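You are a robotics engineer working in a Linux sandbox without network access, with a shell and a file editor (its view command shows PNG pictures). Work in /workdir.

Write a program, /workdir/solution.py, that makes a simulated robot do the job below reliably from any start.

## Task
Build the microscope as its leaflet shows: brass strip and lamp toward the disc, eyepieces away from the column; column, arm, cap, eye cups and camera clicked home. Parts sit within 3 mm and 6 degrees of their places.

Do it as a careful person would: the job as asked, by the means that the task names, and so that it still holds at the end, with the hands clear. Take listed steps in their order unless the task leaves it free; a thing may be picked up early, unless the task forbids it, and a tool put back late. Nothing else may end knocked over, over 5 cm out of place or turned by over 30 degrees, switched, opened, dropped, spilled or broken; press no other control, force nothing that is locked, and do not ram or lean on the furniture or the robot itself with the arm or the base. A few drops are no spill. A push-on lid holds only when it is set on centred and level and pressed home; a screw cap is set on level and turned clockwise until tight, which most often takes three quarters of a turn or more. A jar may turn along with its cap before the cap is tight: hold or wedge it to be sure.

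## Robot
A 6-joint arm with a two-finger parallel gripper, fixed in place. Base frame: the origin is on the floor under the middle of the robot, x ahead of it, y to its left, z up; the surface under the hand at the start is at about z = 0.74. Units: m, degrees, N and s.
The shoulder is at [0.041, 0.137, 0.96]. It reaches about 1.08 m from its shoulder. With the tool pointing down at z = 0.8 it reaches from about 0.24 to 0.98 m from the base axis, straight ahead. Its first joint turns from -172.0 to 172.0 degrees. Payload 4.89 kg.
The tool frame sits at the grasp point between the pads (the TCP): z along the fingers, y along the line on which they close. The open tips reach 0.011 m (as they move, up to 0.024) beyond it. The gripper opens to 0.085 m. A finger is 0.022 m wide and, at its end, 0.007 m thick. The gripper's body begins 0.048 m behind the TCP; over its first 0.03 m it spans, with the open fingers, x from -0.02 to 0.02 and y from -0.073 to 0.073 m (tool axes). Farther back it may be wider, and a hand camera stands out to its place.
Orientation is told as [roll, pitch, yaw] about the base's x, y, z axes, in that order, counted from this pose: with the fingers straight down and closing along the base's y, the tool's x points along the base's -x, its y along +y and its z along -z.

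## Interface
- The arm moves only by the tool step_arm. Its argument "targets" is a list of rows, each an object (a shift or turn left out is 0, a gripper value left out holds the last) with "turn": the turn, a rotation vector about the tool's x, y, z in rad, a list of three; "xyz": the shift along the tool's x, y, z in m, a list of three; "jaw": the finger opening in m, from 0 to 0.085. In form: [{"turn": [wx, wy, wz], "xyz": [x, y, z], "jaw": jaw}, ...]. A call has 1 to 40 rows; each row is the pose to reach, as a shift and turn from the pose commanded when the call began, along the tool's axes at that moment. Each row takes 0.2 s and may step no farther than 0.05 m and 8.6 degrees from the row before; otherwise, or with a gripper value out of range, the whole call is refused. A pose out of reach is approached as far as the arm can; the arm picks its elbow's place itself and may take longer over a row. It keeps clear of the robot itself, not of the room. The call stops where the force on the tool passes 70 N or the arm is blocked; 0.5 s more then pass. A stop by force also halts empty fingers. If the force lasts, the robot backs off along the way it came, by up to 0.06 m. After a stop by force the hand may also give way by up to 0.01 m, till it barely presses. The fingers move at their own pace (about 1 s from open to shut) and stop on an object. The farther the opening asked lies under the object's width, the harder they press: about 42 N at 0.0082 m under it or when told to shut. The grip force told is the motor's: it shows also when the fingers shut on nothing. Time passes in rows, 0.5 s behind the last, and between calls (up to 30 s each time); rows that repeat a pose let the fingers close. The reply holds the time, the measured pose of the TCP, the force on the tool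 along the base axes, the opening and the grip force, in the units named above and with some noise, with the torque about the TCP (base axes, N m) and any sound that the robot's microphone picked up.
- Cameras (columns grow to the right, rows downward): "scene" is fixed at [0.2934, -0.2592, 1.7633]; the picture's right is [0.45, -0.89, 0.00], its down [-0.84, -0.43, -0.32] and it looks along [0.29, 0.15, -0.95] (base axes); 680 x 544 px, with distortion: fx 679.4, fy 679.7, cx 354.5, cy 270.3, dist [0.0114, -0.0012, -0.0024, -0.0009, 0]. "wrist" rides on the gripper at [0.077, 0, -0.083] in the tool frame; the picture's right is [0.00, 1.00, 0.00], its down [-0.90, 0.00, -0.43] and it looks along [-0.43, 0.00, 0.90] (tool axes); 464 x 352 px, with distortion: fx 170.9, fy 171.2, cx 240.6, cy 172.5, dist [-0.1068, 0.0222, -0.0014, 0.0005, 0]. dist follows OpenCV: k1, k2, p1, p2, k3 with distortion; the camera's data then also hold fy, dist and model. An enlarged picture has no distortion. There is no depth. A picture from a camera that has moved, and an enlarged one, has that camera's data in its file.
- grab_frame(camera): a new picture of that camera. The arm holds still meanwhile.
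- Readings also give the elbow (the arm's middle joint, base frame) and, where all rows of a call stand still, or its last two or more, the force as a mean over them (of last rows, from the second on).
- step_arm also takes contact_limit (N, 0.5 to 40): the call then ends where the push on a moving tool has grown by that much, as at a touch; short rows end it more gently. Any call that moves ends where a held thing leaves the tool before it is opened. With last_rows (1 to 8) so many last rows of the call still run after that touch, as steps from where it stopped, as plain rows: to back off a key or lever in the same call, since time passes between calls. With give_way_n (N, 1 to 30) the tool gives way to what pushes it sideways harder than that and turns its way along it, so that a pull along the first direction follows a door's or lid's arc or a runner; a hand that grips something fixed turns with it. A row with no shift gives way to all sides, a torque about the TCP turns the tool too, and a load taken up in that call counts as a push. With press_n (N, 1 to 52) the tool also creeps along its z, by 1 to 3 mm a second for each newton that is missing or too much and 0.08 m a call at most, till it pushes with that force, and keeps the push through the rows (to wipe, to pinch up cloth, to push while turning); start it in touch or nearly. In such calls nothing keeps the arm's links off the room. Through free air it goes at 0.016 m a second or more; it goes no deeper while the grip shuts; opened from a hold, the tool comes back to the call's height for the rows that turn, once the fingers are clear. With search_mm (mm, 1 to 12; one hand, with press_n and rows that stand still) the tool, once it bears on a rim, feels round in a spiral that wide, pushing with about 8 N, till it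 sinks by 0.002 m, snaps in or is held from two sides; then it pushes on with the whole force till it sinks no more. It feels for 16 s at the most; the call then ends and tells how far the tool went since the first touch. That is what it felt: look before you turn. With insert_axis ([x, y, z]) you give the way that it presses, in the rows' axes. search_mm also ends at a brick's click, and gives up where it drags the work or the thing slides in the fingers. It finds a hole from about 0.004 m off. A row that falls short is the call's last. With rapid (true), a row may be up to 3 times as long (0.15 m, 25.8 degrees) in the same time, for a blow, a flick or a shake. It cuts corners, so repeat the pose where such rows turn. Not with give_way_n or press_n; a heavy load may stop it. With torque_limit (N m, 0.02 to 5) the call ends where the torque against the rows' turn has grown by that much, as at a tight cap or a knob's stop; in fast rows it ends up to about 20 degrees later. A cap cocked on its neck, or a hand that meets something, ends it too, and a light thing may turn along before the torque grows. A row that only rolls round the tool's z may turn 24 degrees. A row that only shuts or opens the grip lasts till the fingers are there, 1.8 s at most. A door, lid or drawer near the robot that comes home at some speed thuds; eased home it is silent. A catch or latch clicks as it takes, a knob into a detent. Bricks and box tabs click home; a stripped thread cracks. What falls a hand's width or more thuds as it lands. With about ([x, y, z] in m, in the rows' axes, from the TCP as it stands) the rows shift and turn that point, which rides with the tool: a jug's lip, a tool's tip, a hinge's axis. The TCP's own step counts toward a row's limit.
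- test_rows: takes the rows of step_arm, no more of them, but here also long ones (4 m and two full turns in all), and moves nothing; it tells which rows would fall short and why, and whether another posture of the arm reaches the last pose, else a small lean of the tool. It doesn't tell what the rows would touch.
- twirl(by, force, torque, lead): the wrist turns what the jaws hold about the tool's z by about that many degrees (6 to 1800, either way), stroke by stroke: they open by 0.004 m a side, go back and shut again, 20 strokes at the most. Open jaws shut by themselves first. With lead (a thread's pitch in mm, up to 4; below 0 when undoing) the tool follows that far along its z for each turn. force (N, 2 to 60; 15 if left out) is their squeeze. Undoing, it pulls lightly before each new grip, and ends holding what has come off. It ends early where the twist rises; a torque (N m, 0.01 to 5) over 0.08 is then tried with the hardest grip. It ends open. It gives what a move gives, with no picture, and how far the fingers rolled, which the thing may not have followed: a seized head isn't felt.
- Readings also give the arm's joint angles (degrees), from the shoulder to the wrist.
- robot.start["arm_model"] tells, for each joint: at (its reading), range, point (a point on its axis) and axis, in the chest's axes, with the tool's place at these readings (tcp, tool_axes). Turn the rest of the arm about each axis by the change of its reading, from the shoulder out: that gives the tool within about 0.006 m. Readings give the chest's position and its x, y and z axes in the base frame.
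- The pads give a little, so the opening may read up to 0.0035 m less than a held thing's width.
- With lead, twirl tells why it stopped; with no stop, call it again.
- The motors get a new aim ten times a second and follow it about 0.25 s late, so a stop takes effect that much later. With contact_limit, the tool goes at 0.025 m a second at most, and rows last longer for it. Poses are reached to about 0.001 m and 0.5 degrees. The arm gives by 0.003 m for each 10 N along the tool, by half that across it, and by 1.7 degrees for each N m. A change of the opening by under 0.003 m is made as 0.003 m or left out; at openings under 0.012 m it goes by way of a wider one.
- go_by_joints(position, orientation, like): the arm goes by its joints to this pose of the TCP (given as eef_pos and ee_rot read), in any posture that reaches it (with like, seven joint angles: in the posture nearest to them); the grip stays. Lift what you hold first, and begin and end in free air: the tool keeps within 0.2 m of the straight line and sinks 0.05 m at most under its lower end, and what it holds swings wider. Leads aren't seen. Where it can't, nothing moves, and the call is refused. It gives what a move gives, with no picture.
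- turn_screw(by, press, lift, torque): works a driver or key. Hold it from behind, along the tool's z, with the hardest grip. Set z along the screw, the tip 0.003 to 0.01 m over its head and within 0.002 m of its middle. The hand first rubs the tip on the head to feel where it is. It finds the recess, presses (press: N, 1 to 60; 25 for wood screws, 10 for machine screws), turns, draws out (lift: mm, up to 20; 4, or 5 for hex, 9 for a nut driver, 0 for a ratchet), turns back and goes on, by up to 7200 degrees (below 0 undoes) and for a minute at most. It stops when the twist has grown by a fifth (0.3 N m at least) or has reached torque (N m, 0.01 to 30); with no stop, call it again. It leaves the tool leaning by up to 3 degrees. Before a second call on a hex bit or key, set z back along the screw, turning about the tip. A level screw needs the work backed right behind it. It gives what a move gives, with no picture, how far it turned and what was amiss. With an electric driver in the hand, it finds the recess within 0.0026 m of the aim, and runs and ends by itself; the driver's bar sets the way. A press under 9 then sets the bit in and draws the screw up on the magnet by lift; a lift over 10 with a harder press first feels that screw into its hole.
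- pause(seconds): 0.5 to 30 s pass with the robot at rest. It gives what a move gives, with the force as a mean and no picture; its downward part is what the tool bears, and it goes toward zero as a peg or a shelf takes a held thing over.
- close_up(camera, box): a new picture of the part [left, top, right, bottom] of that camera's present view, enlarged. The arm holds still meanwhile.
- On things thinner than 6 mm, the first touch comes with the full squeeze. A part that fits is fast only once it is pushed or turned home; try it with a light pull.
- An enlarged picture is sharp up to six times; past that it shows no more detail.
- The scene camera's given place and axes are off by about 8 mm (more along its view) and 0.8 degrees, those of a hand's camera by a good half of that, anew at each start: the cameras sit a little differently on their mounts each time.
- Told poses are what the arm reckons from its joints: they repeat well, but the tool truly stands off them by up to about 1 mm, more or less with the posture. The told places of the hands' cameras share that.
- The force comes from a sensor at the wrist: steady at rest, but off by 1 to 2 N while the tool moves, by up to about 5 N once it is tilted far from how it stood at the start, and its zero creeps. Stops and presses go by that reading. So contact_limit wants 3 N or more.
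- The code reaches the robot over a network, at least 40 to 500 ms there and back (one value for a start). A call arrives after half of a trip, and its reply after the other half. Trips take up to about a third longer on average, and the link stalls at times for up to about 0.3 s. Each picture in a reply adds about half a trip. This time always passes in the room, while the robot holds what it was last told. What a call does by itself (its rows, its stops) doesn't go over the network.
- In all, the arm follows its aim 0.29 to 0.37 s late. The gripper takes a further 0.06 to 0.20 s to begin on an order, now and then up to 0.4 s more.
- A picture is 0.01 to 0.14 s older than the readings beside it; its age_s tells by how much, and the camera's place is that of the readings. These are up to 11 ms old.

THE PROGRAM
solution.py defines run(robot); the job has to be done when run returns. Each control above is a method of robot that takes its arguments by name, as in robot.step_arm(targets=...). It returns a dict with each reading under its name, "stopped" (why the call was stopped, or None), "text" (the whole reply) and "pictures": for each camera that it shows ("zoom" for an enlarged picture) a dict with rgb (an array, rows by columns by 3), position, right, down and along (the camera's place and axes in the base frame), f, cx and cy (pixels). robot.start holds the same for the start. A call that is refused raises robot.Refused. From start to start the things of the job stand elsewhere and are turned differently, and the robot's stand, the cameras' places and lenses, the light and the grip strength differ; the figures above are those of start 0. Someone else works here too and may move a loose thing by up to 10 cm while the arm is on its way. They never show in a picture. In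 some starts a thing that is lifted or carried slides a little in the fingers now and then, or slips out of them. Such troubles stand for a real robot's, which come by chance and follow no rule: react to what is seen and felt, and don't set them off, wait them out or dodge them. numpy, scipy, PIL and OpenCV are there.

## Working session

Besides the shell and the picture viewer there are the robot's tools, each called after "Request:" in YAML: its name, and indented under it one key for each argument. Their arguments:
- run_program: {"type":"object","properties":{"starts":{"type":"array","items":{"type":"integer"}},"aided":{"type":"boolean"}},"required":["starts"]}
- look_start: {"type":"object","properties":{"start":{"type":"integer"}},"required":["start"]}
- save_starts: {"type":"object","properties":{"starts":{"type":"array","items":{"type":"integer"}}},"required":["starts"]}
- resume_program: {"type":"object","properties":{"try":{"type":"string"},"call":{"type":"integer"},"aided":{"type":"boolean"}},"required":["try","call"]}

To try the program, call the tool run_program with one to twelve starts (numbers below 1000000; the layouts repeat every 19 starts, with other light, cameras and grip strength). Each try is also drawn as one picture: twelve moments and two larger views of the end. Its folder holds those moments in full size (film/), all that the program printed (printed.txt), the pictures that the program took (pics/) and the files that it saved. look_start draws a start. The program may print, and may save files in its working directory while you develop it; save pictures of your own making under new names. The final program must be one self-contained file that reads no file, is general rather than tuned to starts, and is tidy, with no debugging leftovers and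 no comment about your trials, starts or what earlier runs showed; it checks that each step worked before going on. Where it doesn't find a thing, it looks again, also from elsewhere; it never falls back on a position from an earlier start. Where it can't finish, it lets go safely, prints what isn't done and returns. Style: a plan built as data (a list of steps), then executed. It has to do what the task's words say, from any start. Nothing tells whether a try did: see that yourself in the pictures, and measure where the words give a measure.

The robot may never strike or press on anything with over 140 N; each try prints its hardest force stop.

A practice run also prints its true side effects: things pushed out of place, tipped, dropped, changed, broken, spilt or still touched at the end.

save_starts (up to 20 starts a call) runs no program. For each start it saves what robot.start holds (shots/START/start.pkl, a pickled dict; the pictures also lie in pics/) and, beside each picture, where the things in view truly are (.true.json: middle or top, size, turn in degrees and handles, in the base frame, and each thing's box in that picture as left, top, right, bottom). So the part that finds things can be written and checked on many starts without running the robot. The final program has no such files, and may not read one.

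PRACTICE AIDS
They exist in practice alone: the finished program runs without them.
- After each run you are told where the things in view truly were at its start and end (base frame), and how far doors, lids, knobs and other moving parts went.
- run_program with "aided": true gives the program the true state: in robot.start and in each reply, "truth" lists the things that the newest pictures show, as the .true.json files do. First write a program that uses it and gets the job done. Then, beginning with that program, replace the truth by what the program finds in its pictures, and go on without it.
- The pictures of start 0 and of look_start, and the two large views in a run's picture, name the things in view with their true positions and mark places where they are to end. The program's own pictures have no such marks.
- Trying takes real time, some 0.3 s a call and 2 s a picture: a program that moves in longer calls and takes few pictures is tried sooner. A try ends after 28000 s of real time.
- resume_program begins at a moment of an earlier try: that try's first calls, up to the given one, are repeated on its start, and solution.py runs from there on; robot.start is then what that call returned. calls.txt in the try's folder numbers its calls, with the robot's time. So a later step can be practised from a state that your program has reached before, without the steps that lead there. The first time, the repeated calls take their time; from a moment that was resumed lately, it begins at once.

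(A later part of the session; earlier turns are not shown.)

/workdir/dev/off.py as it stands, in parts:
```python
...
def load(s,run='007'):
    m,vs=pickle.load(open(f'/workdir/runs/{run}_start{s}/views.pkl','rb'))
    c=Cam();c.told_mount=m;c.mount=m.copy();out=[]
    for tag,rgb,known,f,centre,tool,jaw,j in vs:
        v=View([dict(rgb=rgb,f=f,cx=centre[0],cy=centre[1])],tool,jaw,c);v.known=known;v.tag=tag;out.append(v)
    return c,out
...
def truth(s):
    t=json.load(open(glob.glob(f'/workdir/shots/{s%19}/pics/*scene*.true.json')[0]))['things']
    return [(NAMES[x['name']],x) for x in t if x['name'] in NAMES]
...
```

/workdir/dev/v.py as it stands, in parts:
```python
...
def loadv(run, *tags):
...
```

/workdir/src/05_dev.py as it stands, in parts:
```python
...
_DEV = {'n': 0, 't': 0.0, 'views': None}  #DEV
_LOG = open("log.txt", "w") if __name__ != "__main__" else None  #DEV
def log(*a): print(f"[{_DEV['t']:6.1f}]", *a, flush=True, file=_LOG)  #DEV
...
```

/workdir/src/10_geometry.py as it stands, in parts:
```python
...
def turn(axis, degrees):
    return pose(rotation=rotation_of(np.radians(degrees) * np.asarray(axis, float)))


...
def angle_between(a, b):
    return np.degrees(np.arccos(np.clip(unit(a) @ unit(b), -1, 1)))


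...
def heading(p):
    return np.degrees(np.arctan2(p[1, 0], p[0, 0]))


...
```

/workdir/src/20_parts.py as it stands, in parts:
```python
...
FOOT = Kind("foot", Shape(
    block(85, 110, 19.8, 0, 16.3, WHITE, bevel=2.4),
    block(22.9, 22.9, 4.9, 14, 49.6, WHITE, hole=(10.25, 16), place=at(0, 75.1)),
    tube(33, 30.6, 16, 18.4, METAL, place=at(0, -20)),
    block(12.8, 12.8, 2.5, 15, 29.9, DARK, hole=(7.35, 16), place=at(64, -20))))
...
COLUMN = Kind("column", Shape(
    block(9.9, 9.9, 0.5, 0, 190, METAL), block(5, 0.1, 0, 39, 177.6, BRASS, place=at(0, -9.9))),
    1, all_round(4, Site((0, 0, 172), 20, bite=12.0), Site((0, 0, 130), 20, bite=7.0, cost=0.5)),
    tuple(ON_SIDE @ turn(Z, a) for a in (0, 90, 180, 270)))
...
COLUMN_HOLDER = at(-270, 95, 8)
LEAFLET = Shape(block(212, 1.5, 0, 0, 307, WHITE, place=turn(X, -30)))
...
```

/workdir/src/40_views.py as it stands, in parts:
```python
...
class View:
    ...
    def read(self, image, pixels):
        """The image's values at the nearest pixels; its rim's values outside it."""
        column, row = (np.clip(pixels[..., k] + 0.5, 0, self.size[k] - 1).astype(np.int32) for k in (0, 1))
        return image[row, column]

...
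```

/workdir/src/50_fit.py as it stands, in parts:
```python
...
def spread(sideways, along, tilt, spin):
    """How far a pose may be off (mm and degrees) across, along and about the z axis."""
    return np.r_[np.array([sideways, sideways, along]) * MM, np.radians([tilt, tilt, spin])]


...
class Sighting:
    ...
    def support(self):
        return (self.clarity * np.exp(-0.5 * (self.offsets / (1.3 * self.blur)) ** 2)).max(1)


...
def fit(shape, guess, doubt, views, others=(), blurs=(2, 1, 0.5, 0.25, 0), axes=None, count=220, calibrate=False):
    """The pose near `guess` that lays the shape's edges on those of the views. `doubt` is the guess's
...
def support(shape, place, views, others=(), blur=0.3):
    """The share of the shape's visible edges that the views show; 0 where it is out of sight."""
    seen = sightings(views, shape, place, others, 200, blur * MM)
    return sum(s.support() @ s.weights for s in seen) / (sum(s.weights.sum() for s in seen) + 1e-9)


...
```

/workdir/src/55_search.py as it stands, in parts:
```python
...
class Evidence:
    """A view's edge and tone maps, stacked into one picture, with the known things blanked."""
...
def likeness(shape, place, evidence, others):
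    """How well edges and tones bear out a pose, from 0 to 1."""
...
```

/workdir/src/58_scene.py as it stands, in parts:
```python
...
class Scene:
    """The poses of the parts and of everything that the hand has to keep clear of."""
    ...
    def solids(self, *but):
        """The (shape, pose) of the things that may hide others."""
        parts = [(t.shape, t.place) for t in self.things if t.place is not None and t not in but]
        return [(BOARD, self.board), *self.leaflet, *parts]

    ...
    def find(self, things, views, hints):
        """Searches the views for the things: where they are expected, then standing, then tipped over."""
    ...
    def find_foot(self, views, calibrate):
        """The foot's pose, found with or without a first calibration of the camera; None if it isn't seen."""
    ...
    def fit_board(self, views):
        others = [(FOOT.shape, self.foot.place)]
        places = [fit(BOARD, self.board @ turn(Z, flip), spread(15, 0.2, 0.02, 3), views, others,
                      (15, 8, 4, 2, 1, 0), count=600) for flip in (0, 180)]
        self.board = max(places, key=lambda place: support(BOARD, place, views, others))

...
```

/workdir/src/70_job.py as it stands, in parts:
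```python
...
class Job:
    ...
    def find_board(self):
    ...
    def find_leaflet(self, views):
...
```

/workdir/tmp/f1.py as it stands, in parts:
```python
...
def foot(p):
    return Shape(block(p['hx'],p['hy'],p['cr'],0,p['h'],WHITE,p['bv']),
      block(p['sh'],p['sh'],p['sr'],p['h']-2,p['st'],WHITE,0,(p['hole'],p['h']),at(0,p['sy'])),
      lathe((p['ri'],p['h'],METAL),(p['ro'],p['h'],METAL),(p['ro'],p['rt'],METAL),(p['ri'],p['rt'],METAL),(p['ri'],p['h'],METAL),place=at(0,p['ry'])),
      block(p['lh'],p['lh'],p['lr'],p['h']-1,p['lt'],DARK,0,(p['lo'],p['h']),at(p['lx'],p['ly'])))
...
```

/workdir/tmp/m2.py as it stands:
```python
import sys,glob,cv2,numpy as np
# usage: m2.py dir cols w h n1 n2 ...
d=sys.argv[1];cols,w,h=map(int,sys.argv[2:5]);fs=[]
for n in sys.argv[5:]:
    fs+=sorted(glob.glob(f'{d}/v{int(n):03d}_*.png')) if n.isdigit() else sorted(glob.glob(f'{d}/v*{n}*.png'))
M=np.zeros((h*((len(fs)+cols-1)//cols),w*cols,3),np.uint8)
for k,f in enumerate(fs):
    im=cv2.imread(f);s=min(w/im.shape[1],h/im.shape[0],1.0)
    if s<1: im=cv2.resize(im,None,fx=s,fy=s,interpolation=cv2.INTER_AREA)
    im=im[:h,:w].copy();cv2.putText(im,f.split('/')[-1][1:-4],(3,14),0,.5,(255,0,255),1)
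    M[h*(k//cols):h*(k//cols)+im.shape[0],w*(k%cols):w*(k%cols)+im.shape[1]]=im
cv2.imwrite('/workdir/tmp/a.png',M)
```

```bash
cd /workdir && grep "STEP left eye cup" -A 300 runs/014_start0/log.txt | grep -v "travel" | cut -c1-170; echo; grep "STEP stage" -A 24 runs/014_start12/log.txt | cut -c1-200;  grep "find col\|find lamp\|leaflet" runs/014_start12/log.txt | head -12;  ls runs/014_start12 | grep ^v | sed -n 9,44p | tr '\n' ' '
```

```text
[ 481.2] STEP left eye cup 101
[ 481.2]   plan 0.51 direct True started False grasp [ 0.    0.   25.93] [-0.  0. -1.] 0.033 pick [-0.  0. -1.] put [ 0.5  -0.   -0.87] [-0.61  0.7  -0.36]
[ 486.4]     refit near 0.72 [ 0.67 -0.02 -0.37][0.16 0.23 1.03] far 0.72 [ 0.68 -0.01 -0.37][0.24 0.28 2.99]
[ 491.0]     refit near 0.74 [-0.07 0.21 0.16][-0.08 -0.12 2.07] far 0.75 [-0.06 0.2  0.14][-0.13 -0.12 1.83]
[ 493.0]   shut width 32.8 of 33.0 force 41.6 [ 0.5 -0.8 -0.5] miss [-0.05 0.24 -0.13][ 0.04 -0.02 0.03]
[ 495.0]     refit near 0.81 [ 0.05 0.23 -0.38][ 1.07 -0.1 -0.9 ] far 0.81 [ 0.07 0.23 -0.41][ 1.08 -0.1 -1.07]
[ 499.7]     refit near 0.82 [-0.07 -0.03 0.15][-0.03 -0.19 -0.04] far 0.58 [ 2.83 0.06 -4.1 ][2.36 9.09 0.61]
[ 499.7]     refit near 0.77 [-0.19 0.9 -0.63][-0.01 -0.17 -0.05] far 0.79 [-0.03 1.1 -1.2 ][-0.01 -0.3 -0.5 ]
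[ 501.7]     refit near 0.79 [ 0.1 -0.01 -0.17][ 0.02 0.18 -0.08] far 0.59 [ 1.45 0.19 -2.21][0.87 5.59 0.9 ]
[ 501.7]     refit near 0.80 [-0.03 0.97 -0.73][-0.03 -0.21 0.04] far 0.81 [ 0.06 1.09 -1.06][-0.01 -0.36 -0.9 ]
[ 503.4]   over: left 11.4 of 4 [ 0.02 0.39 11.36][ 0.15 0.04 -0.23] F [-0.14 -0.03 -0.98] w 32.8
[ 505.7]   caught: left 2.8 of 4 [0.18 0.19 2.79][-0.24 0.02 -0.03] F [-0.6   0.47 -1.3 ] w 32.8
[ 507.1]   bottom: left 2.7 of 4 [0.48 0.36 2.69][-0.24 0.02 -0.03] F [-0.73  0.31 -0.36] w 32.8
[ 509.4]       >> heard: snap [-12.1   3.6  16.6]
[ 509.4]   press: left 1.1 of 4 [ 1.34 -0.02 1.11][-0.41 -0.07 0.03] F [-0.08  4.19 20.43] w 32.8
[ 512.5]     refit near 0.71 [ 0.1  0.05 -0.12][-0.13 0.3 -0.03] far 0.71 [ 0.18 0.03 -0.21][-0.09 0.41 -0.95]
[ 512.5]   checked: left 1.4 of 4 [ 0.55 -0.25 1.44][ 0.  -0.01 0.03] F [ 0.82 -0.13  1.75] w 32.8
[ 516.3]     refit near 0.83 [-0.94 0.3  1.05][-0.03 -0.34 -0.95] far 0.84 [-0.95 0.23 1.19][-0.16 -0.79 -1.77]
[ 516.3]   misfit [0.83 0.98 1.05 0.34 0.  ] in foot frame [-1.78 2.41 -0.36][-0.03 0.  -0.86]
[ 516.3] STEP right eye cup 105
[ 516.3]   plan 0.50 direct True started False grasp [ 0.    0.   25.93] [-0. -0. -1.] 0.033 pick [ 0.  0. -1.] put [ 0.5  -0.   -0.87] [-0.61  0.71 -0.35]
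[ 521.5]     refit near 0.71 [ 0.44 0.29 -0.29][ 0.12 0.09 -1.6 ] far 0.57 [-0.25 0.75 -3.28][ 6.01 7.04 -0.76]
[ 526.0]     refit near 0.74 [-0.09 0.25 0.38][-0.04 -0.06 -1.75] far 0.74 [-0.09 0.25 0.38][-0.05 -0.06 -2.17]
[ 528.2]   shut width 31.7 of 33.0 force 38.2 [ 0.5 -0.4 -0.4] miss [-0.22 0.88 0.2 ][-0.11 0.21 -0.3 ]
[ 530.3]     refit near 0.79 [-0.07 0.43 -0.25][ 0.8 -0.13 1.11] far 0.79 [-0.05 0.43 -0.27][ 0.84 -0.12 1.6 ]
[ 534.8]     refit near 0.85 [-0.03 -0.01 0.09][-0.02 -0.21 0.1 ] far 0.52 [ 6.38 0.81 -8.98][-0.23 14.13 -3.07]
[ 534.8]     refit near 0.78 [ 0.22 0.17 -0.52][-0.05 -0.3  0.03] far 0.80 [ 0.38 0.27 -0.82][-0.06 -0.59 0.3 ]
[ 536.8]     refit near 0.84 [ 0.02 0.  -0.06][0.02 0.16 0.11] far 0.56 [ 6.46 -0.89 -9.09][-0.89 13.96 3.32]
[ 536.8]     refit near 0.82 [ 0.35 0.31 -0.65][-0.1 -0.44 -0.06] far 0.83 [ 0.45 0.34 -0.82][-0.11 -0.67 -0.85]
[ 538.5]   over: left 11.7 of 4 [-0.72 0.07 11.72][-0.03 -0.02 0.03] F [ 0.2  -0.6  -0.46] w 31.7
[ 540.9]   caught: left 3.0 of 4 [0.24 0.28 2.98][-0.03 -0.02 0.03] F [-0.67 -0.3   0.04] w 31.7
[ 542.1]   bottom: left 2.9 of 4 [0.32 0.28 2.93][-0.03 -0.02 0.03] F [-0.88 -0.    0.28] w 31.7
[ 544.5]       >> heard: snap [-12.3  -3.1  17.9]
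[ 544.5]   press: left 0.4 of 4 [ 1.66 -1.22 0.42][-0.09 -0.09 0.07] F [-1.7  -3.12 21.65] w 31.7
[ 547.5]     refit near 0.70 [ 0.16 0.05 -0.35][-0.2  0.49 0.39] far 0.63 [ 4.23 -0.44 -4.88][0.12 3.83 1.21]
[ 547.5]   checked: left 1.3 of 4 [ 1.22 -0.72 1.26][ 0.61 0.14 -0.47] F [ 1.68 -1.5   1.11] w 31.7
[ 551.3]     refit near 0.78 [1.19 1.02 0.86][ 0.07 0.44 -0.1 ] far 0.80 [1.07 0.91 1.12][-0.01 0.92 -1.48]
[ 551.3]   misfit [0.78 1.57 0.86 0.45 0.  ] in foot frame [ 0.4  2.63 -0.2 ][0.07 0.41 0.01]
[ 551.3] STEP camera adapter 108
[ 551.3]   plan 0.08 direct True started False grasp [-0.    0.   42.26] [-0.  0. -1.] 0.0292 pick [-0.  0. -1.] put [-0.  0. -1.] [-1.  0.  0.]
[ 555.7]     refit near 0.76 [ 0.85 -0.33 -0.34][ 0.27 0.13 -0.39] far 0.77 [ 0.87 -0.36 -0.46][ 0.36 0.18 -0.7 ]
[ 560.2]     refit near 0.83 [0.02 0.1 0.42][-0.06 -0.02 0.27] far 0.83 [0.01 0.1 0.43][-0.08 -0.03 0.7 ]
[ 562.6]   shut width 28.9 of 29.2 force 41.3 [ 0.5 -1.6 -0.7] miss [0.24 0.08 0.66][ 0.23 0.18 -0.1 ]
[ 564.8]     refit near 0.83 [ 0.01 0.33 -0.01][ 0.33 -0.01 -0.47] far 0.82 [-0.04 0.3  0.05][ 0.41 -0.02 -1.79]
[ 570.2]     refit near 0.85 [ 0.07 0.01 -0.05][-0.11 0.06 0.07] far 0.86 [ 0.08 0.01 -0.07][-0.14 0.05 0.49]
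[ 570.2]     refit near 0.64 [ 0.65 1.29 -0.05][0.08 0.07 1.75] far 0.63 [ 0.65 1.33 -0.13][0.11 0.17 1.9 ]
[ 572.5]     refit near 0.83 [ 0.03 -0.03 0. ][-0.  0.06 -0.05] far 0.84 [-0.02 -0.05 0.1 ][ 0.02 0.1 -1.96]
[ 572.5]     refit near 0.64 [ 0.68 1.2 -0.06][0.22 0.17 1.9 ] far 0.63 [ 0.7  1.23 -0.06][0.24 0.08 1.8 ]
[ 574.4]   over: left 22.0 of 14 [ 0.14 -0.86 21.96][-0.14 0.17 0.27] F [-0.24 -0.81 -0.4 ] w 28.9
[ 579.7]   bottom: left 0.1 of 14 [-0.13 0.47 0.06][-0.06 0.21 -0.23] F [ 0.13 -1.52 -0.1 ] w 28.9
[ 579.7]     refit near 0.87 [-0.07 0.01 0.08][-0.03 -0.08 0.03] far 0.87 [-0.12 -0.03 0.13][ 0.06 -0.1 -1.05]
[ 579.7]   checked: left -0.0 of 14 [-0.11 0.43 -0.02][-0.11 0.15 -0.27] F [ 0.13 -1.52 -0.1 ] w 28.9
[ 583.5]     refit near 0.78 [-0.01 -0.61 -0.21][-0.09 0.02 0.58] far 0.77 [-0.02 -0.63 -0.2 ][-0.15 0.04 2.86]
[ 583.5]   misfit [ 0.78  0.61 -0.21  0.09  0.  ] in foot frame [-0.76 0.38 0.54][-0.09 0.02 2.3 ]
[ 583.5] STEP camera 111
[ 583.5]   plan 0.15 direct True started False grasp [ 0.    0.   41.15] [ 0. -0. -1.] 0.04 pick [ 0. -0. -1.] put [-0.  0. -1.] [-1.   -0.04  0.  ]
[ 589.4]     refit near 0.81 [ 0.64 0.  -0.11][0.49 0.04 0.17] far 0.81 [ 0.65 0.06 -0.1 ][0.78 0.05 0.17]
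[ 593.9]     refit near 0.87 [0.17 0.26 0.33][ 0.17 0.07 -0.08] far 0.86 [0.15 0.3 0.37][ 0.22 0.17 -0.14]
[ 595.9]   shut width 40.0 of 40.0 force 42.2 [ 0.3 -0.5 -0.4] miss [0.38 0.11 0.29][ 0.32 -0.14 -0.08]
[ 598.0]     refit near 0.87 [-0.03 0.31 0.1 ][0.15 0.15 0.17] far 0.87 [-0.04 0.31 0.12][0.16 0.14 0.18]
[ 603.7]     refit near 0.85 [-0.09 -0.01 0.08][-0.12 -0.2  0.05] far 0.84 [-0.14 0.01 0.12][-0.16 -0.26 0.01]
[ 603.7]     refit near 0.76 [-0.14 0.22 -0.03][-0.11 -0.03 -0.01] far 0.76 [-0.13 0.3 -0.3 ][-0.22 -0.08 -0.17]
[ 605.7]     refit near 0.86 [0.07 0.01 0.03][-0.01 0.14 0.02] far 0.87 [0.07 0.01 0.03][-0.01 0.14 0.03]
[ 605.7]     refit near 0.75 [-0.17 0.14 -0.11][-0.14 -0.  0.06] far 0.76 [-0.17 0.26 -0.5 ][-0.29 0.02 1.77]
[ 607.4]   over: left 13.0 of 5 [-0.03 -0.17 12.99][ 0.33 0.05 -0.14] F [-0.25 -1.19 -1.4 ] w 40.0
[ 610.1]   caught: left 1.3 of 5 [0.27 0.02 1.29][-0.16 -0.15 0.36] F [-0.52 -0.38  0.4 ] w 40.0
[ 611.6]   bottom: left 1.3 of 5 [0.18 0.12 1.29][-0.16 -0.15 0.36] F [-0.45 -1.08  0.8 ] w 40.0
[ 613.9]       >> heard: snap [-2.5  2.1 25.2]
[ 613.9]   press: left 0.1 of 5 [-0.13 0.03 0.09][-0.16 -0.05 0.36] F [ 2.21  2.41 25.2 ] w 40.0
[ 618.5]     refit near 0.86 [ 0.01 0.04 -0.09][-0.15 0.15 -0. ] far 0.86 [ 0.03 0.05 -0.11][-0.16 0.22 0.02]
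[ 618.5]   checked: left 0.4 of 5 [-0.25 -0.1  0.38][-0.02 -0.21 0.36] F [-0.08  0.4   3.4 ] w 40.0
[ 622.9]     refit near 0.88 [-0.34 -0.15 0.32][-0.18 -0.09 0.6 ] far 0.88 [-0.32 -0.17 0.34][-0.27 -0.16 0.54]
[ 622.9]   misfit [0.88 0.37 0.32 0.2  0.6 ] in foot frame [-1.23 0.37 0.75][-0.18 -0.09 2.96]

[  95.0] STEP stage disc 85
[  95.0]   plan 0.78 direct True started False grasp [-0.    0.   23.58] [-0.  0. -1.] 0.058 pick [ 0. -0. -1.] put [-0.  0. -1.] [-0.87  0.5   0.  ]
[ 107.1]   travel top 1.08 miss [-0.12 0.4 -0.15][ 0.13 -0.06 0.11]
[ 107.1]     refit near 0.79 [ 0.98 -0.39 -1.26][-0.16 0.19 -0.09] far 0.84 [ 0.03 -0.73 0.72][-0.77 1.96 -1.18]
[ 112.1]     refit near 0.79 [-0.  0.1  0.58][-0.04 -0.21 -0.36] far 0.82 [-0.95 -0.23 1.89][-0.23 1.02 0.06]
[ 114.6]   shut width 57.2 of 58.0 force 34.4 [ 0.2 -0.2  0.7] miss [ 0.74 0.34 -0.09][-0.01 0.07 0.2 ]
[ 116.9]     refit near 0.86 [ 0.97 0.23 -1.15][-0.38 1.02 0.17] far 0.85 [ 1.03 0.24 -1.25][-0.35 1.13 -0.21]
[ 116.9] MISHAP the grasp on the stage disc does not suit its seat
[ 123.4]   travel top 0.87 miss [ 1.66 0.05 -0.18][-0.05 -0.3  0.17]
[ 132.7]   plan 0.78 direct True started False grasp [ 0.    0.   23.58] [-0. -0. -1.] 0.058 pick [ 0.  0. -1.] put [-0.  0. -1.] [-0.87  0.5   0.  ]
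[ 135.5]   travel top 0.832 miss [ 0.14 0.58 -0.19][-0.16 0.23 -0.17]
[ 135.5]     refit near 0.87 [-0.04 0.2  0.07][0.35 0.3 0.87] far 0.87 [-0.07 0.3  0.42][0.56 1.38 0.31]
[ 140.4]     refit near 0.86 [ 0.24 0.11 -0.12][-0.05 0.28 0.16] far 0.86 [ 0.23 0.15 -0.06][-0.1  0.52 1.62]
[ 142.9]   shut width 57.2 of 58.0 force 34.3 [-0.4 -0.5  0.4] miss [0.24 0.77 0.44][-0.09 0.21 -0.05]
[ 145.0]     refit near 0.85 [0.06 0.72 0.02][0.32 0.21 0.29] far 0.85 [0.06 0.71 0.03][0.35 0.19 0.18]
[ 149.9]   travel top 0.891 miss [-0.74 1.26 -0.89][-0.17 0.05 0.16]
[ 149.9]     refit near 0.86 [-0.04 -0.  0.1 ][-0.07 0.1  0.11] far 0.86 [-0.05 0.01 0.12][-0.02 0.08 -0.21]
[ 149.9]     refit near 0.65 [-0.21 0.1  0.01][0.08 0.01 0.04] far 0.67 [-0.18 0.11 0.02][0.14 0.05 0.04]
[ 152.5]     refit near 0.81 [-0.02 -0.  0.04][ 0.03 -0.09 0.18] far 0.83 [-0.15 0.07 0.23][ 0.23 -0.32 -0.63]
[ 152.5]     refit near 0.68 [-0.17 0.11 0.04][ 0.12 -0.07 0.08] far 0.68 [-0.19 0.1  0.13][ 0.19 -0.02 0.1 ]
[ 154.8]   over: left 11.4 of 3 [ 0.08 -0.19 11.37][-0.11 -0.06 -0.21] F [-0.21 -0.07  0.3 ] w 57.2
[ 157.5]   caught: left 0.6 of 3 [0.23 0.23 0.57][ 0.33 -0.14 0.29] F [-0.28  0.14  0.6 ] w 57.2
[ 158.9]   bottom: left 0.6 of 3 [0.16 0.3 0.57][ 0.33 -0.14 0.29] F [-0.35  0.21  0.7 ] w 57.2
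[ 158.9]     refit near 0.82 [ 0.83 -0.01 -0.48][-0.09 -0.14 0.09] far 0.73 [1.78 0.24 1.24][-1.19 -7.53 -2.17]
[ 158.9]   checked: left 1.1 of 3 [-0.68 0.03 1.05][ 0.45 -0.25 0.2 ] F [-0.35  0.21  0.7 ] w 57.2
[  49.0]    leaflet [0.7  0.47 0.37 0.44 0.5 ] [838.63   5.49 740.26] -97.3
[  49.0]    find column expected [0.44 0.39 0.33]
[  49.0]    find column standing [0.44 0.39 0.39]
[  49.0]    find column cap standing [0.69 0.68 0.36]
[  49.0]    find lamp standing [0.54 0.38 0.36]
[  49.0]    find column tipped [0.66 0.66 0.63]
[  49.0]    find lamp tipped [0.55 0.39 0.38]
[ 182.2]    find column expected [0.74]
[ 182.2]    find column cap expected [0.69]
[ 182.2]    find lamp expected [0.56]
[ 254.8]    find column expected [0.77]
[ 254.8]    find column cap expected [0.7]
v009_survey.png v010_survey.png v011_survey.png v012_survey.png v013_sight_stage_disc.png v014_sight_stage_disc.png v015_grip_stage_disc.png v016_sight_stage_disc.png v017_sight_stage_disc.png v018_grip_stage_disc.png v019_grip_stage_disc.png v020_seat_stage_disc.png v021_grip_stage_disc.png v022_seat_stage_disc.png v023_grip_stage_disc.png v024_done_stage_disc.png v025_sight_lamp.png v026_survey.png v027_survey.png v028_survey.png v029_survey.png v030_sight_lamp.png v031_sight_lamp.png v032_grip_lamp.png v033_grip_lamp.png v034_seat_lamp.png v035_grip_lamp.png v036_seat_lamp.png v037_grip_lamp.png v038_done_lamp.png v039_survey.png v040_survey.png v041_survey.png v042_survey.png v043_survey.png v044_survey.png 
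```

View /workdir/runs/014_start0/film.png

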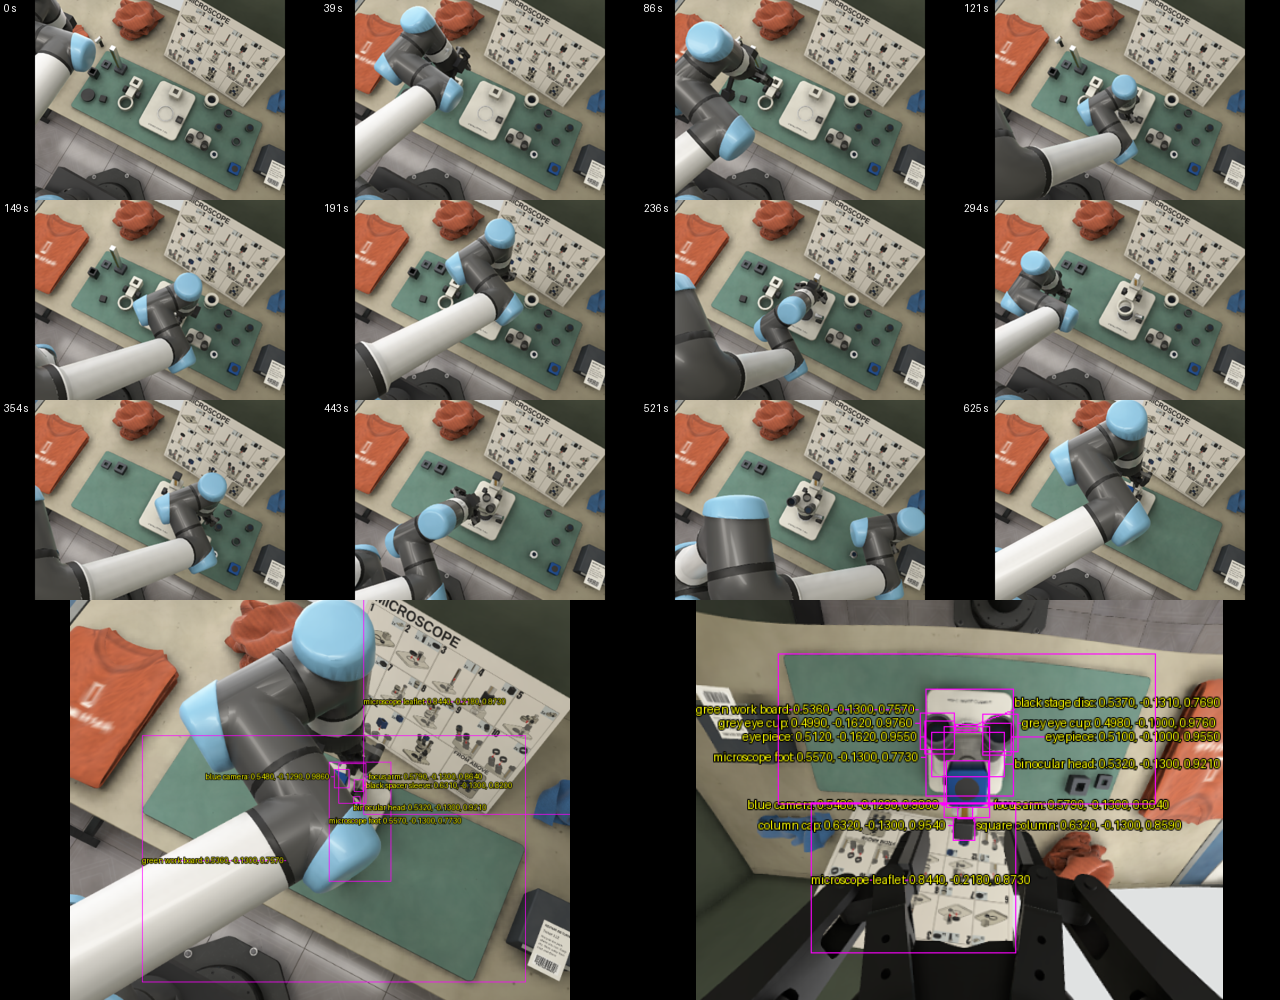

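```bash
cd /workdir && python3 tmp/m2.py runs/014_start12 3 640 460 5 7 8 25 13 14; head -32 runs/014_start12/log.txt | grep -v travel | cut -c1-150
```

```text
[  20.1]    foot [0.75 0.75 0.5  0.5  0.29 0.28 0.26 0.23]
[  42.4]   mount [-1.72 2.09 4.78][-0.12 0.04 -0.35] [0.63 0.83 0.79 0.75 0.79 0.76 0.8 ]
[  49.0]    leaflet [0.7  0.47 0.37 0.44 0.5 ] [838.63   5.49 740.26] -97.3
[  49.0]    find column expected [0.44 0.39 0.33]
[  49.0]    find binocular head standing [0.67 0.34 0.21]
[  49.0]    find focus arm standing [0.71 0.26 0.19]
[  49.0]    find column standing [0.44 0.39 0.39]
[  49.0]    find zoom body standing [0.7  0.3  0.29]
[  49.0]    find camera standing [0.71 0.7  0.19]
[  49.0]    find stage disc standing [0.8  0.3  0.28]
[  49.0]    find sleeve standing [0.51 0.5  0.39]
[  49.0]    find eyepiece standing [0.63 0.57 0.29]
[  49.0]    find eyepiece standing [0.57 0.29 0.27]
[  49.0]    find eye cup standing [0.6  0.56 0.31]
[  49.0]    find eye cup standing [0.56 0.31 0.26]
[  49.0]    find column cap standing [0.69 0.68 0.36]
[  49.0]    find lamp standing [0.54 0.38 0.36]
[  49.0]    find camera adapter standing [0.63 0.45 0.39]
[  49.0]    find column tipped [0.66 0.66 0.63]
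[  49.0]    find sleeve tipped [0.51 0.5  0.39]
[  49.0]    find lamp tipped [0.55 0.39 0.38]
[  49.0]    find sleeve again [0.51 0.51 0.39]
```

View /workdir/tmp/a.png

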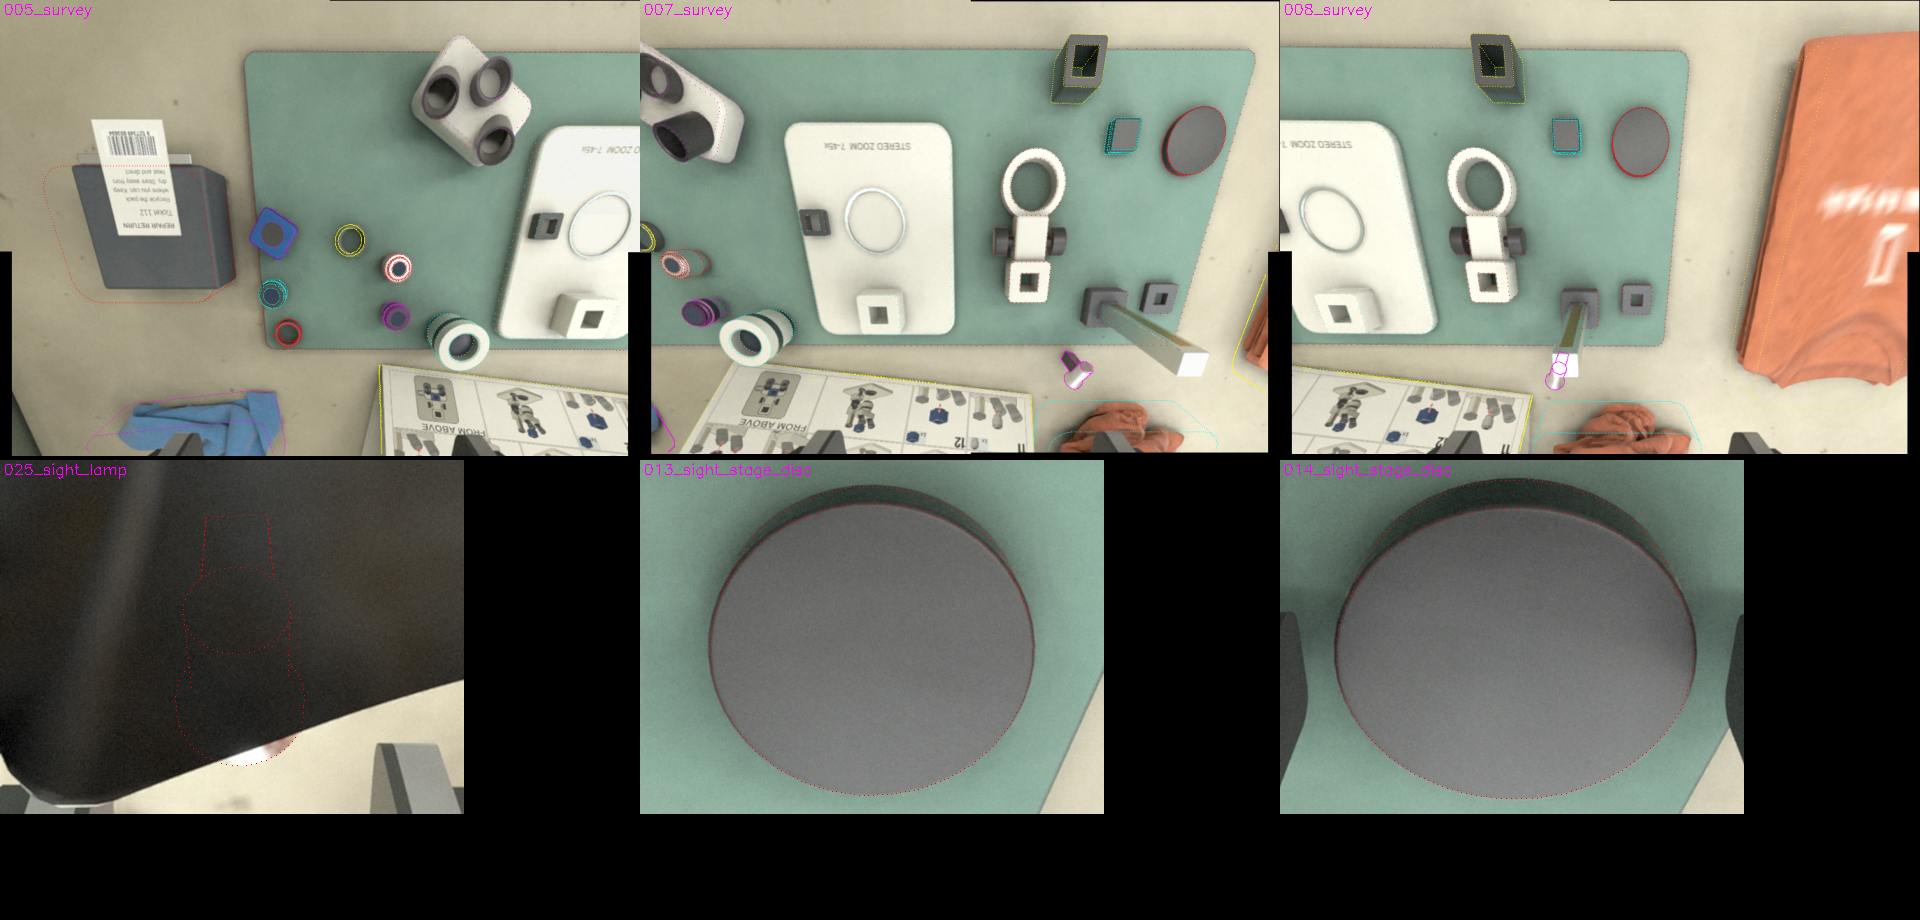

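```bash
cd /workdir && cat tmp/c3.py | head -40; python3 - <<'EOF'
exec(open('/workdir/dev/v.py').read())
v=loadv('014_start12','v008')[0]
for n,T in v.items: print(n,T[:3,3]*1000,T[:3,2])
c,vs=load(1);print([v.tag for v in vs],[v.size for v in vs])
EOF
```

```text
exec(open('/workdir/dev/off.py').read())
import builtins
ims=[]
for s in map(int,sys.argv[1:]):
    c,vs=load(s);tr=truth(s);t0=time.time();sc=Scene();sv=vs[:4];lines=[]
    print=lambda *a: lines.append(' '.join(map(str,a)).replace('np.float64','').replace('np.float32',''))
    sc.board=find_board(sv);b0=sc.board;t1=time.time()
    f=sc.find_foot(sv);t2=time.time()
    sc.foot.place=fit(FOOT.shape,f,spread(5,.5,.1,3),vs,blurs=(5,3,2,1,.5,0,0),count=400,calibrate=True)
    sc.fit_board(sv);sc.find_leaflet(sv);t3=time.time()
    col=[t for t in sc.things if t.kind is COLUMN][0]
    sc.find(sc.things,sv,{col:[sc.board@COLUMN_HOLDER@turn(Z,a) for a in(0,90,180,270)]});t4=time.time()
    sc.find_clutter(sv);print=builtins.print
    print('start',s,np.diff([t0,t1,t2,t3,t4,time.time()]),'board',b0[:2,3]*1000,sc.board[:2,3]*1000,round(heading(sc.board),1),len(sc.clutter))
    print(';'.join(l.strip().replace('find ','') for l in lines))
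    out=[]
    for t in sc.things:
        if t.place is None: out.append('MISSING '+t.kind.name);continue
        x=min((x for k,x in tr if k is t.kind),key=lambda x:np.linalg.norm(t.middle-x['centre']))
        d=np.linalg.norm(t.middle-x['centre'])*1000;tl=angle_between(t.place[:3,2],Z);dy=(heading(t.place)-x['yaw']+180)%360-180
        if d>1.5 or abs(tl-x['tilt'])>1 or (t.kind.sides==1 and abs(dy)>2): out.append(f"{t.kind.name} {d:.1f}mm tilt {tl:.1f}/{x['tilt']} dyaw {dy:.0f}")
    print('   ERR',out)
    for k in(0,2): ims.append(overlay(sv[k],sc.solids()+sc.clutter,n=900))
save(ims[:6],cols=2)
BOARD [635.34  20.55 739.69] [-0. -0.  1.]
LEAFLET [838.63   5.49 740.26] [ 0.   -0.01  1.  ]
FOOT [655.35  20.58 748.05] [ 0. -0.  1.]
HEAD [ 535.48 -147.37  747.89] [ 0. -0.  1.]
ARM [695.27 190.56 748.14] [ 0. -0.  1.]
COLUMN [831.81 -92.46 748.21] [ 0.13  0.99 -0.01]
ZOOM [ 757.53 -126.25  747.9 ] [-0.  0.  1.]
CAMERA [ 643.28 -337.3   746.5 ] [0.01 0.05 1.  ]
DISC [560.12 355.89 747.88] [-0.  0.  1.]
SLEEVE [509.68 222.44 748.14] [-0.  0.  1.]
EYEPIECE [ 706.72 -340.39  747.86] [ 0. -0.  1.]
EYEPIECE [ 732.63 -196.26  747.9 ] [-0. -0.  1.]
CUP [ 760.5  -327.33  747.87] [ 0. -0.  1.]
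CUP [ 650.78 -251.98  742.93] [-0.01 -0.04  1.  ]
CAP [555.43 280.34 748.14] [ 0. -0.  1.]
LAMP [804.43 262.63 739.93] [-0. -0.  1.]
ADAPTER [ 677.37 -200.32  747.84] [ 0. -0.  1.]
None [660.92 578.57 740.  ] [0. 0. 1.]
None [943.1  338.78 740.  ] [0. 0. 1.]
None [ 921.5  -463.76  740.  ] [0. 0. 1.]
None [ 647.69 -463.44  740.  ] [0. 0. 1.]
['survey', 'survey', 'survey', 'survey', 'foot', 'foot', 'foot'] [array([915, 642]), array([916, 642]), array([916, 642]), array([916, 642]), array([464, 354]), array([464, 354]), array([464, 354])]
```

```bash
cd /workdir && cat > dev/det.py <<'EOF'
"""offline detection test: python3 dev/det.py run..."""
exec(open('/workdir/dev/v.py').read())
def dataset(run):
    s=int(run.split('start')[1]);sc=Scene()
    if run.startswith('007'):
        fn=f'/workdir/tmp/ds_{run}.pkl';c,vs=load(s);c.green=np.array([85.0,120.0,102.0]);sv=vs[:4]
        if not os.path.exists(fn):
            sc.board=find_board(sv);f=sc.find_foot(sv,True)
            sc.foot.place=fit(FOOT.shape,f,spread(5,.3,.02,3),vs,blurs=(5,3,2,1,.5,0,0),count=400,calibrate=True)
            sc.fit_board(sv);sc.find_leaflet(sv[1],sv)
            pickle.dump((sc.board,sc.foot.place,[p for _,p in sc.leaflet],c.mount),open(fn,'wb'))
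        sc.board,sc.foot.place,l,c.mount=pickle.load(open(fn,'rb'));sc.leaflet=[(LEAFLET,p) for p in l]
    else:
        sv=loadv(run,'v005','v006','v007','v008','v009','v010');sv=[v for v in sv if 'survey' in v.tag][:4];it=dict(sv[0].items)
        for v in sv: v.source=sv[0].source
        sc.board,sc.foot.place=it['BOARD'],it['FOOT'];sc.leaflet=[(LEAFLET,it['LEAFLET'])] if 'LEAFLET' in it else []
    return s,sc,sv
def errors(s,sc):
    tr=truth(s);out=[]
    for t in sc.things:
        if t.place is None: out.append('MISSING '+t.kind.name);continue
        x=min((x for k,x in tr if k is t.kind),key=lambda x:np.linalg.norm(t.middle-x['centre']))
        d=np.linalg.norm(t.middle-x['centre'])*1000;tl=angle_between(t.place[:3,2],Z);dy=(heading(t.place)-x['yaw']+180)%360-180
        if d>2 or abs(tl-x['tilt'])>1.5 or (t.kind.sides==1 and abs(dy)>3): out.append(f"{t.kind.name} {d:.1f}mm tilt {tl:.1f}/{x['tilt']} dyaw {dy:.0f}")
    return out
if __name__=='__main__':
  for run in sys.argv[1:]:
    s,sc,sv=dataset(run);lines=[];log=lambda *a: lines.append(a);t0=time.time()
    col=[t for t in sc.things if t.kind is COLUMN][0];loose=sc.things[1:]
    sc.find(loose,sv,{col:[sc.board@COLUMN_HOLDER@turn(Z,a) for a in(0,90,180,270)]});t1=time.time()
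    ev=[Evidence(v,3) for v in sv];o=[]
    for t in loose:
        if t.place is not None:
            su=support(t.shape,t.place,sv,sc.solids(t));q=likeness(t.shape,t.place,ev,sc.solids(t));o.append(f'{t.kind.name.split()[-1][:4]} {su*100:.0f}/{q*100:.0f}'+'?'*t.doubtful)
    print(run,f'{t1-t0:.0f}s','leaflet' if sc.leaflet else 'NO LEAFLET',' '.join(o),'\n   ERR',errors(s,sc),flush=True)
EOF
(python3 dev/det.py 007_start0 007_start1 007_start2 007_start6 007_start9 > tmp/o1.txt 2>&1 & python3 dev/det.py 007_start12 007_start14 007_start18 014_start12 014_start0 011_start12 > tmp/o2.txt 2>&1; wait); cat tmp/o1.txt tmp/o2.txt
```

```text
[   0.0]    foot [0.75 0.75 0.52 0.52 0.29 0.24 0.23 0.23]
[   0.0]    leaflet [0.34 0.29 0.24 0.35 0.21] [ 703.84 -379.1   741.15] -47.9
007_start0 94s NO LEAFLET head 76/72 arm 82/73 colu 57/47? body 85/73 came 80/68 disc 85/82 slee 86/77 eyep 71/61 eyep 69/58 cup 77/73 cup 74/69 cap 79/70 lamp 72/53? adap 77/64 
   ERR ['column 289.1mm tilt 87.3/0 dyaw 75']
007_start1 88s NO LEAFLET head 72/67 arm 80/71 colu 70/59 body 83/71 came 72/64 disc 81/77 slee 73/70 eyep 67/62 eyep 65/58 cup 71/67 cup 63/50? cap 82/75 lamp 69/54? adap 68/59 
   ERR ['column 360.0mm tilt 88.3/0 dyaw 90', 'eye cup 4.4mm tilt 14.1/0 dyaw -101', 'column cap 1.0mm tilt 4.5/0 dyaw 90', 'lamp 766.4mm tilt 10.8/75 dyaw 113']
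007_start2 61s NO LEAFLET head 76/71 arm 85/71 colu 70/58 body 83/70 came 82/72 disc 84/81 slee 88/85 eyep 71/61 eyep 70/59 cup 77/73 cup 76/72 cap 84/75 lamp 63/49? adap 75/64 
   ERR ['column 404.2mm tilt 88.3/0 dyaw -88', 'lamp 586.0mm tilt 0.0/0 dyaw 20']
007_start6 49s NO LEAFLET head 81/77 arm 86/77 colu 76/64 body 84/82 came 84/75 disc 89/85 slee 86/83 eyep 77/68 eyep 74/66 cup 82/78 cup 80/75 cap 82/74 lamp 75/66 adap 86/74 
   ERR ['eyepiece 1.3mm tilt 1.7/0 dyaw 58']
007_start9 77s leaflet head 73/69 arm 77/69 colu 73/60 body 80/71 came 76/72 disc 84/80 slee 74/69 eyep 65/57 eyep 67/57 cup 79/75 cup 74/71 cap 66/57 adap 78/62 
   ERR ['binocular head 2.3mm tilt 0.0/0 dyaw 0', 'column 373.4mm tilt 86.3/0 dyaw -77', 'stage disc 2.6mm tilt 1.4/0 dyaw -134', 'sleeve 2.2mm tilt 0.0/0 dyaw -90', 'MISSING lamp']
[   0.0]    foot [0.77 0.77 0.52 0.52 0.3  0.29 0.27 0.24]
[   0.0]    leaflet [0.22 0.44 0.3  0.36 0.28] [ 796.29 -155.26  742.26] -111.1
007_start12 65s NO LEAFLET head 73/66 arm 82/70 colu 69/58 body 83/69 came 78/72 disc 82/78 slee 69/52? eyep 67/60 eyep 65/56 cup 75/73 cup 68/63 cap 78/68 lamp 65/52 adap 68/58 
   ERR ['column 301.6mm tilt 89.7/0 dyaw 82', 'camera 2.5mm tilt 3.0/0 dyaw 180', 'column cap 1.4mm tilt 5.4/0 dyaw 91', 'lamp 0.9mm tilt 0.0/0 dyaw -4']
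007_start14 74s leaflet head 76/68 arm 82/71 colu 68/56? came 79/69 disc 85/82 slee 83/81 eyep 70/60 eyep 64/54 cup 78/75 cup 74/70 cap 78/69 lamp 76/67 adap 72/56 
   ERR ['column 259.8mm tilt 93.1/0 dyaw 93', 'MISSING zoom body', 'camera adapter 2.1mm tilt 6.8/0 dyaw -157']
007_start18 95s NO LEAFLET head 71/67 arm 79/71 colu 72/60 body 81/70 came 76/69 disc 77/74 slee 78/76 eyep 61/53 eyep 61/53? cup 63/57 cup 68/63? cap 69/60 lamp 67/49? adap 67/53 
   ERR ['column 383.7mm tilt 90.5/0 dyaw -91', 'eye cup 6.2mm tilt 5.9/0 dyaw -47']
014_start12 89s leaflet head 74/66 arm 80/70 colu 76/62 body 84/71 came 79/72 disc 84/80 slee 71/51? eyep 69/62 eyep 65/57 cup 69/63 cup 65/57 cap 75/66 lamp 65/52? adap 74/64 
   ERR ['column 324.1mm tilt 90.7/0 dyaw -99', 'camera 1.7mm tilt 2.8/0 dyaw 180', 'sleeve 1.8mm tilt 2.9/0 dyaw -90', 'eye cup 5.6mm tilt 2.3/0 dyaw -107', 'lamp 1.2mm tilt 0.0/0 dyaw -3']
014_start0 34s leaflet head 75/71 arm 82/72 colu 73/62 body 86/72 came 81/69 disc 83/80 slee 87/78 eyep 71/60 eyep 68/57 cup 75/71 cup 72/67? cap 80/73 lamp 78/66 adap 74/61 
   ERR []
011_start12 82s leaflet head 73/67 arm 80/69 colu 80/65 body 83/69 came 73/65 disc 84/81 slee 68/50? eyep 67/61 eyep 65/56 cup 79/76 cup 68/63 cap 75/66 lamp 63/51? adap 72/62 
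   ERR ['column 335.9mm tilt 90.4/0 dyaw 84', 'lamp 1.2mm tilt 0.0/0 dyaw -4']
```

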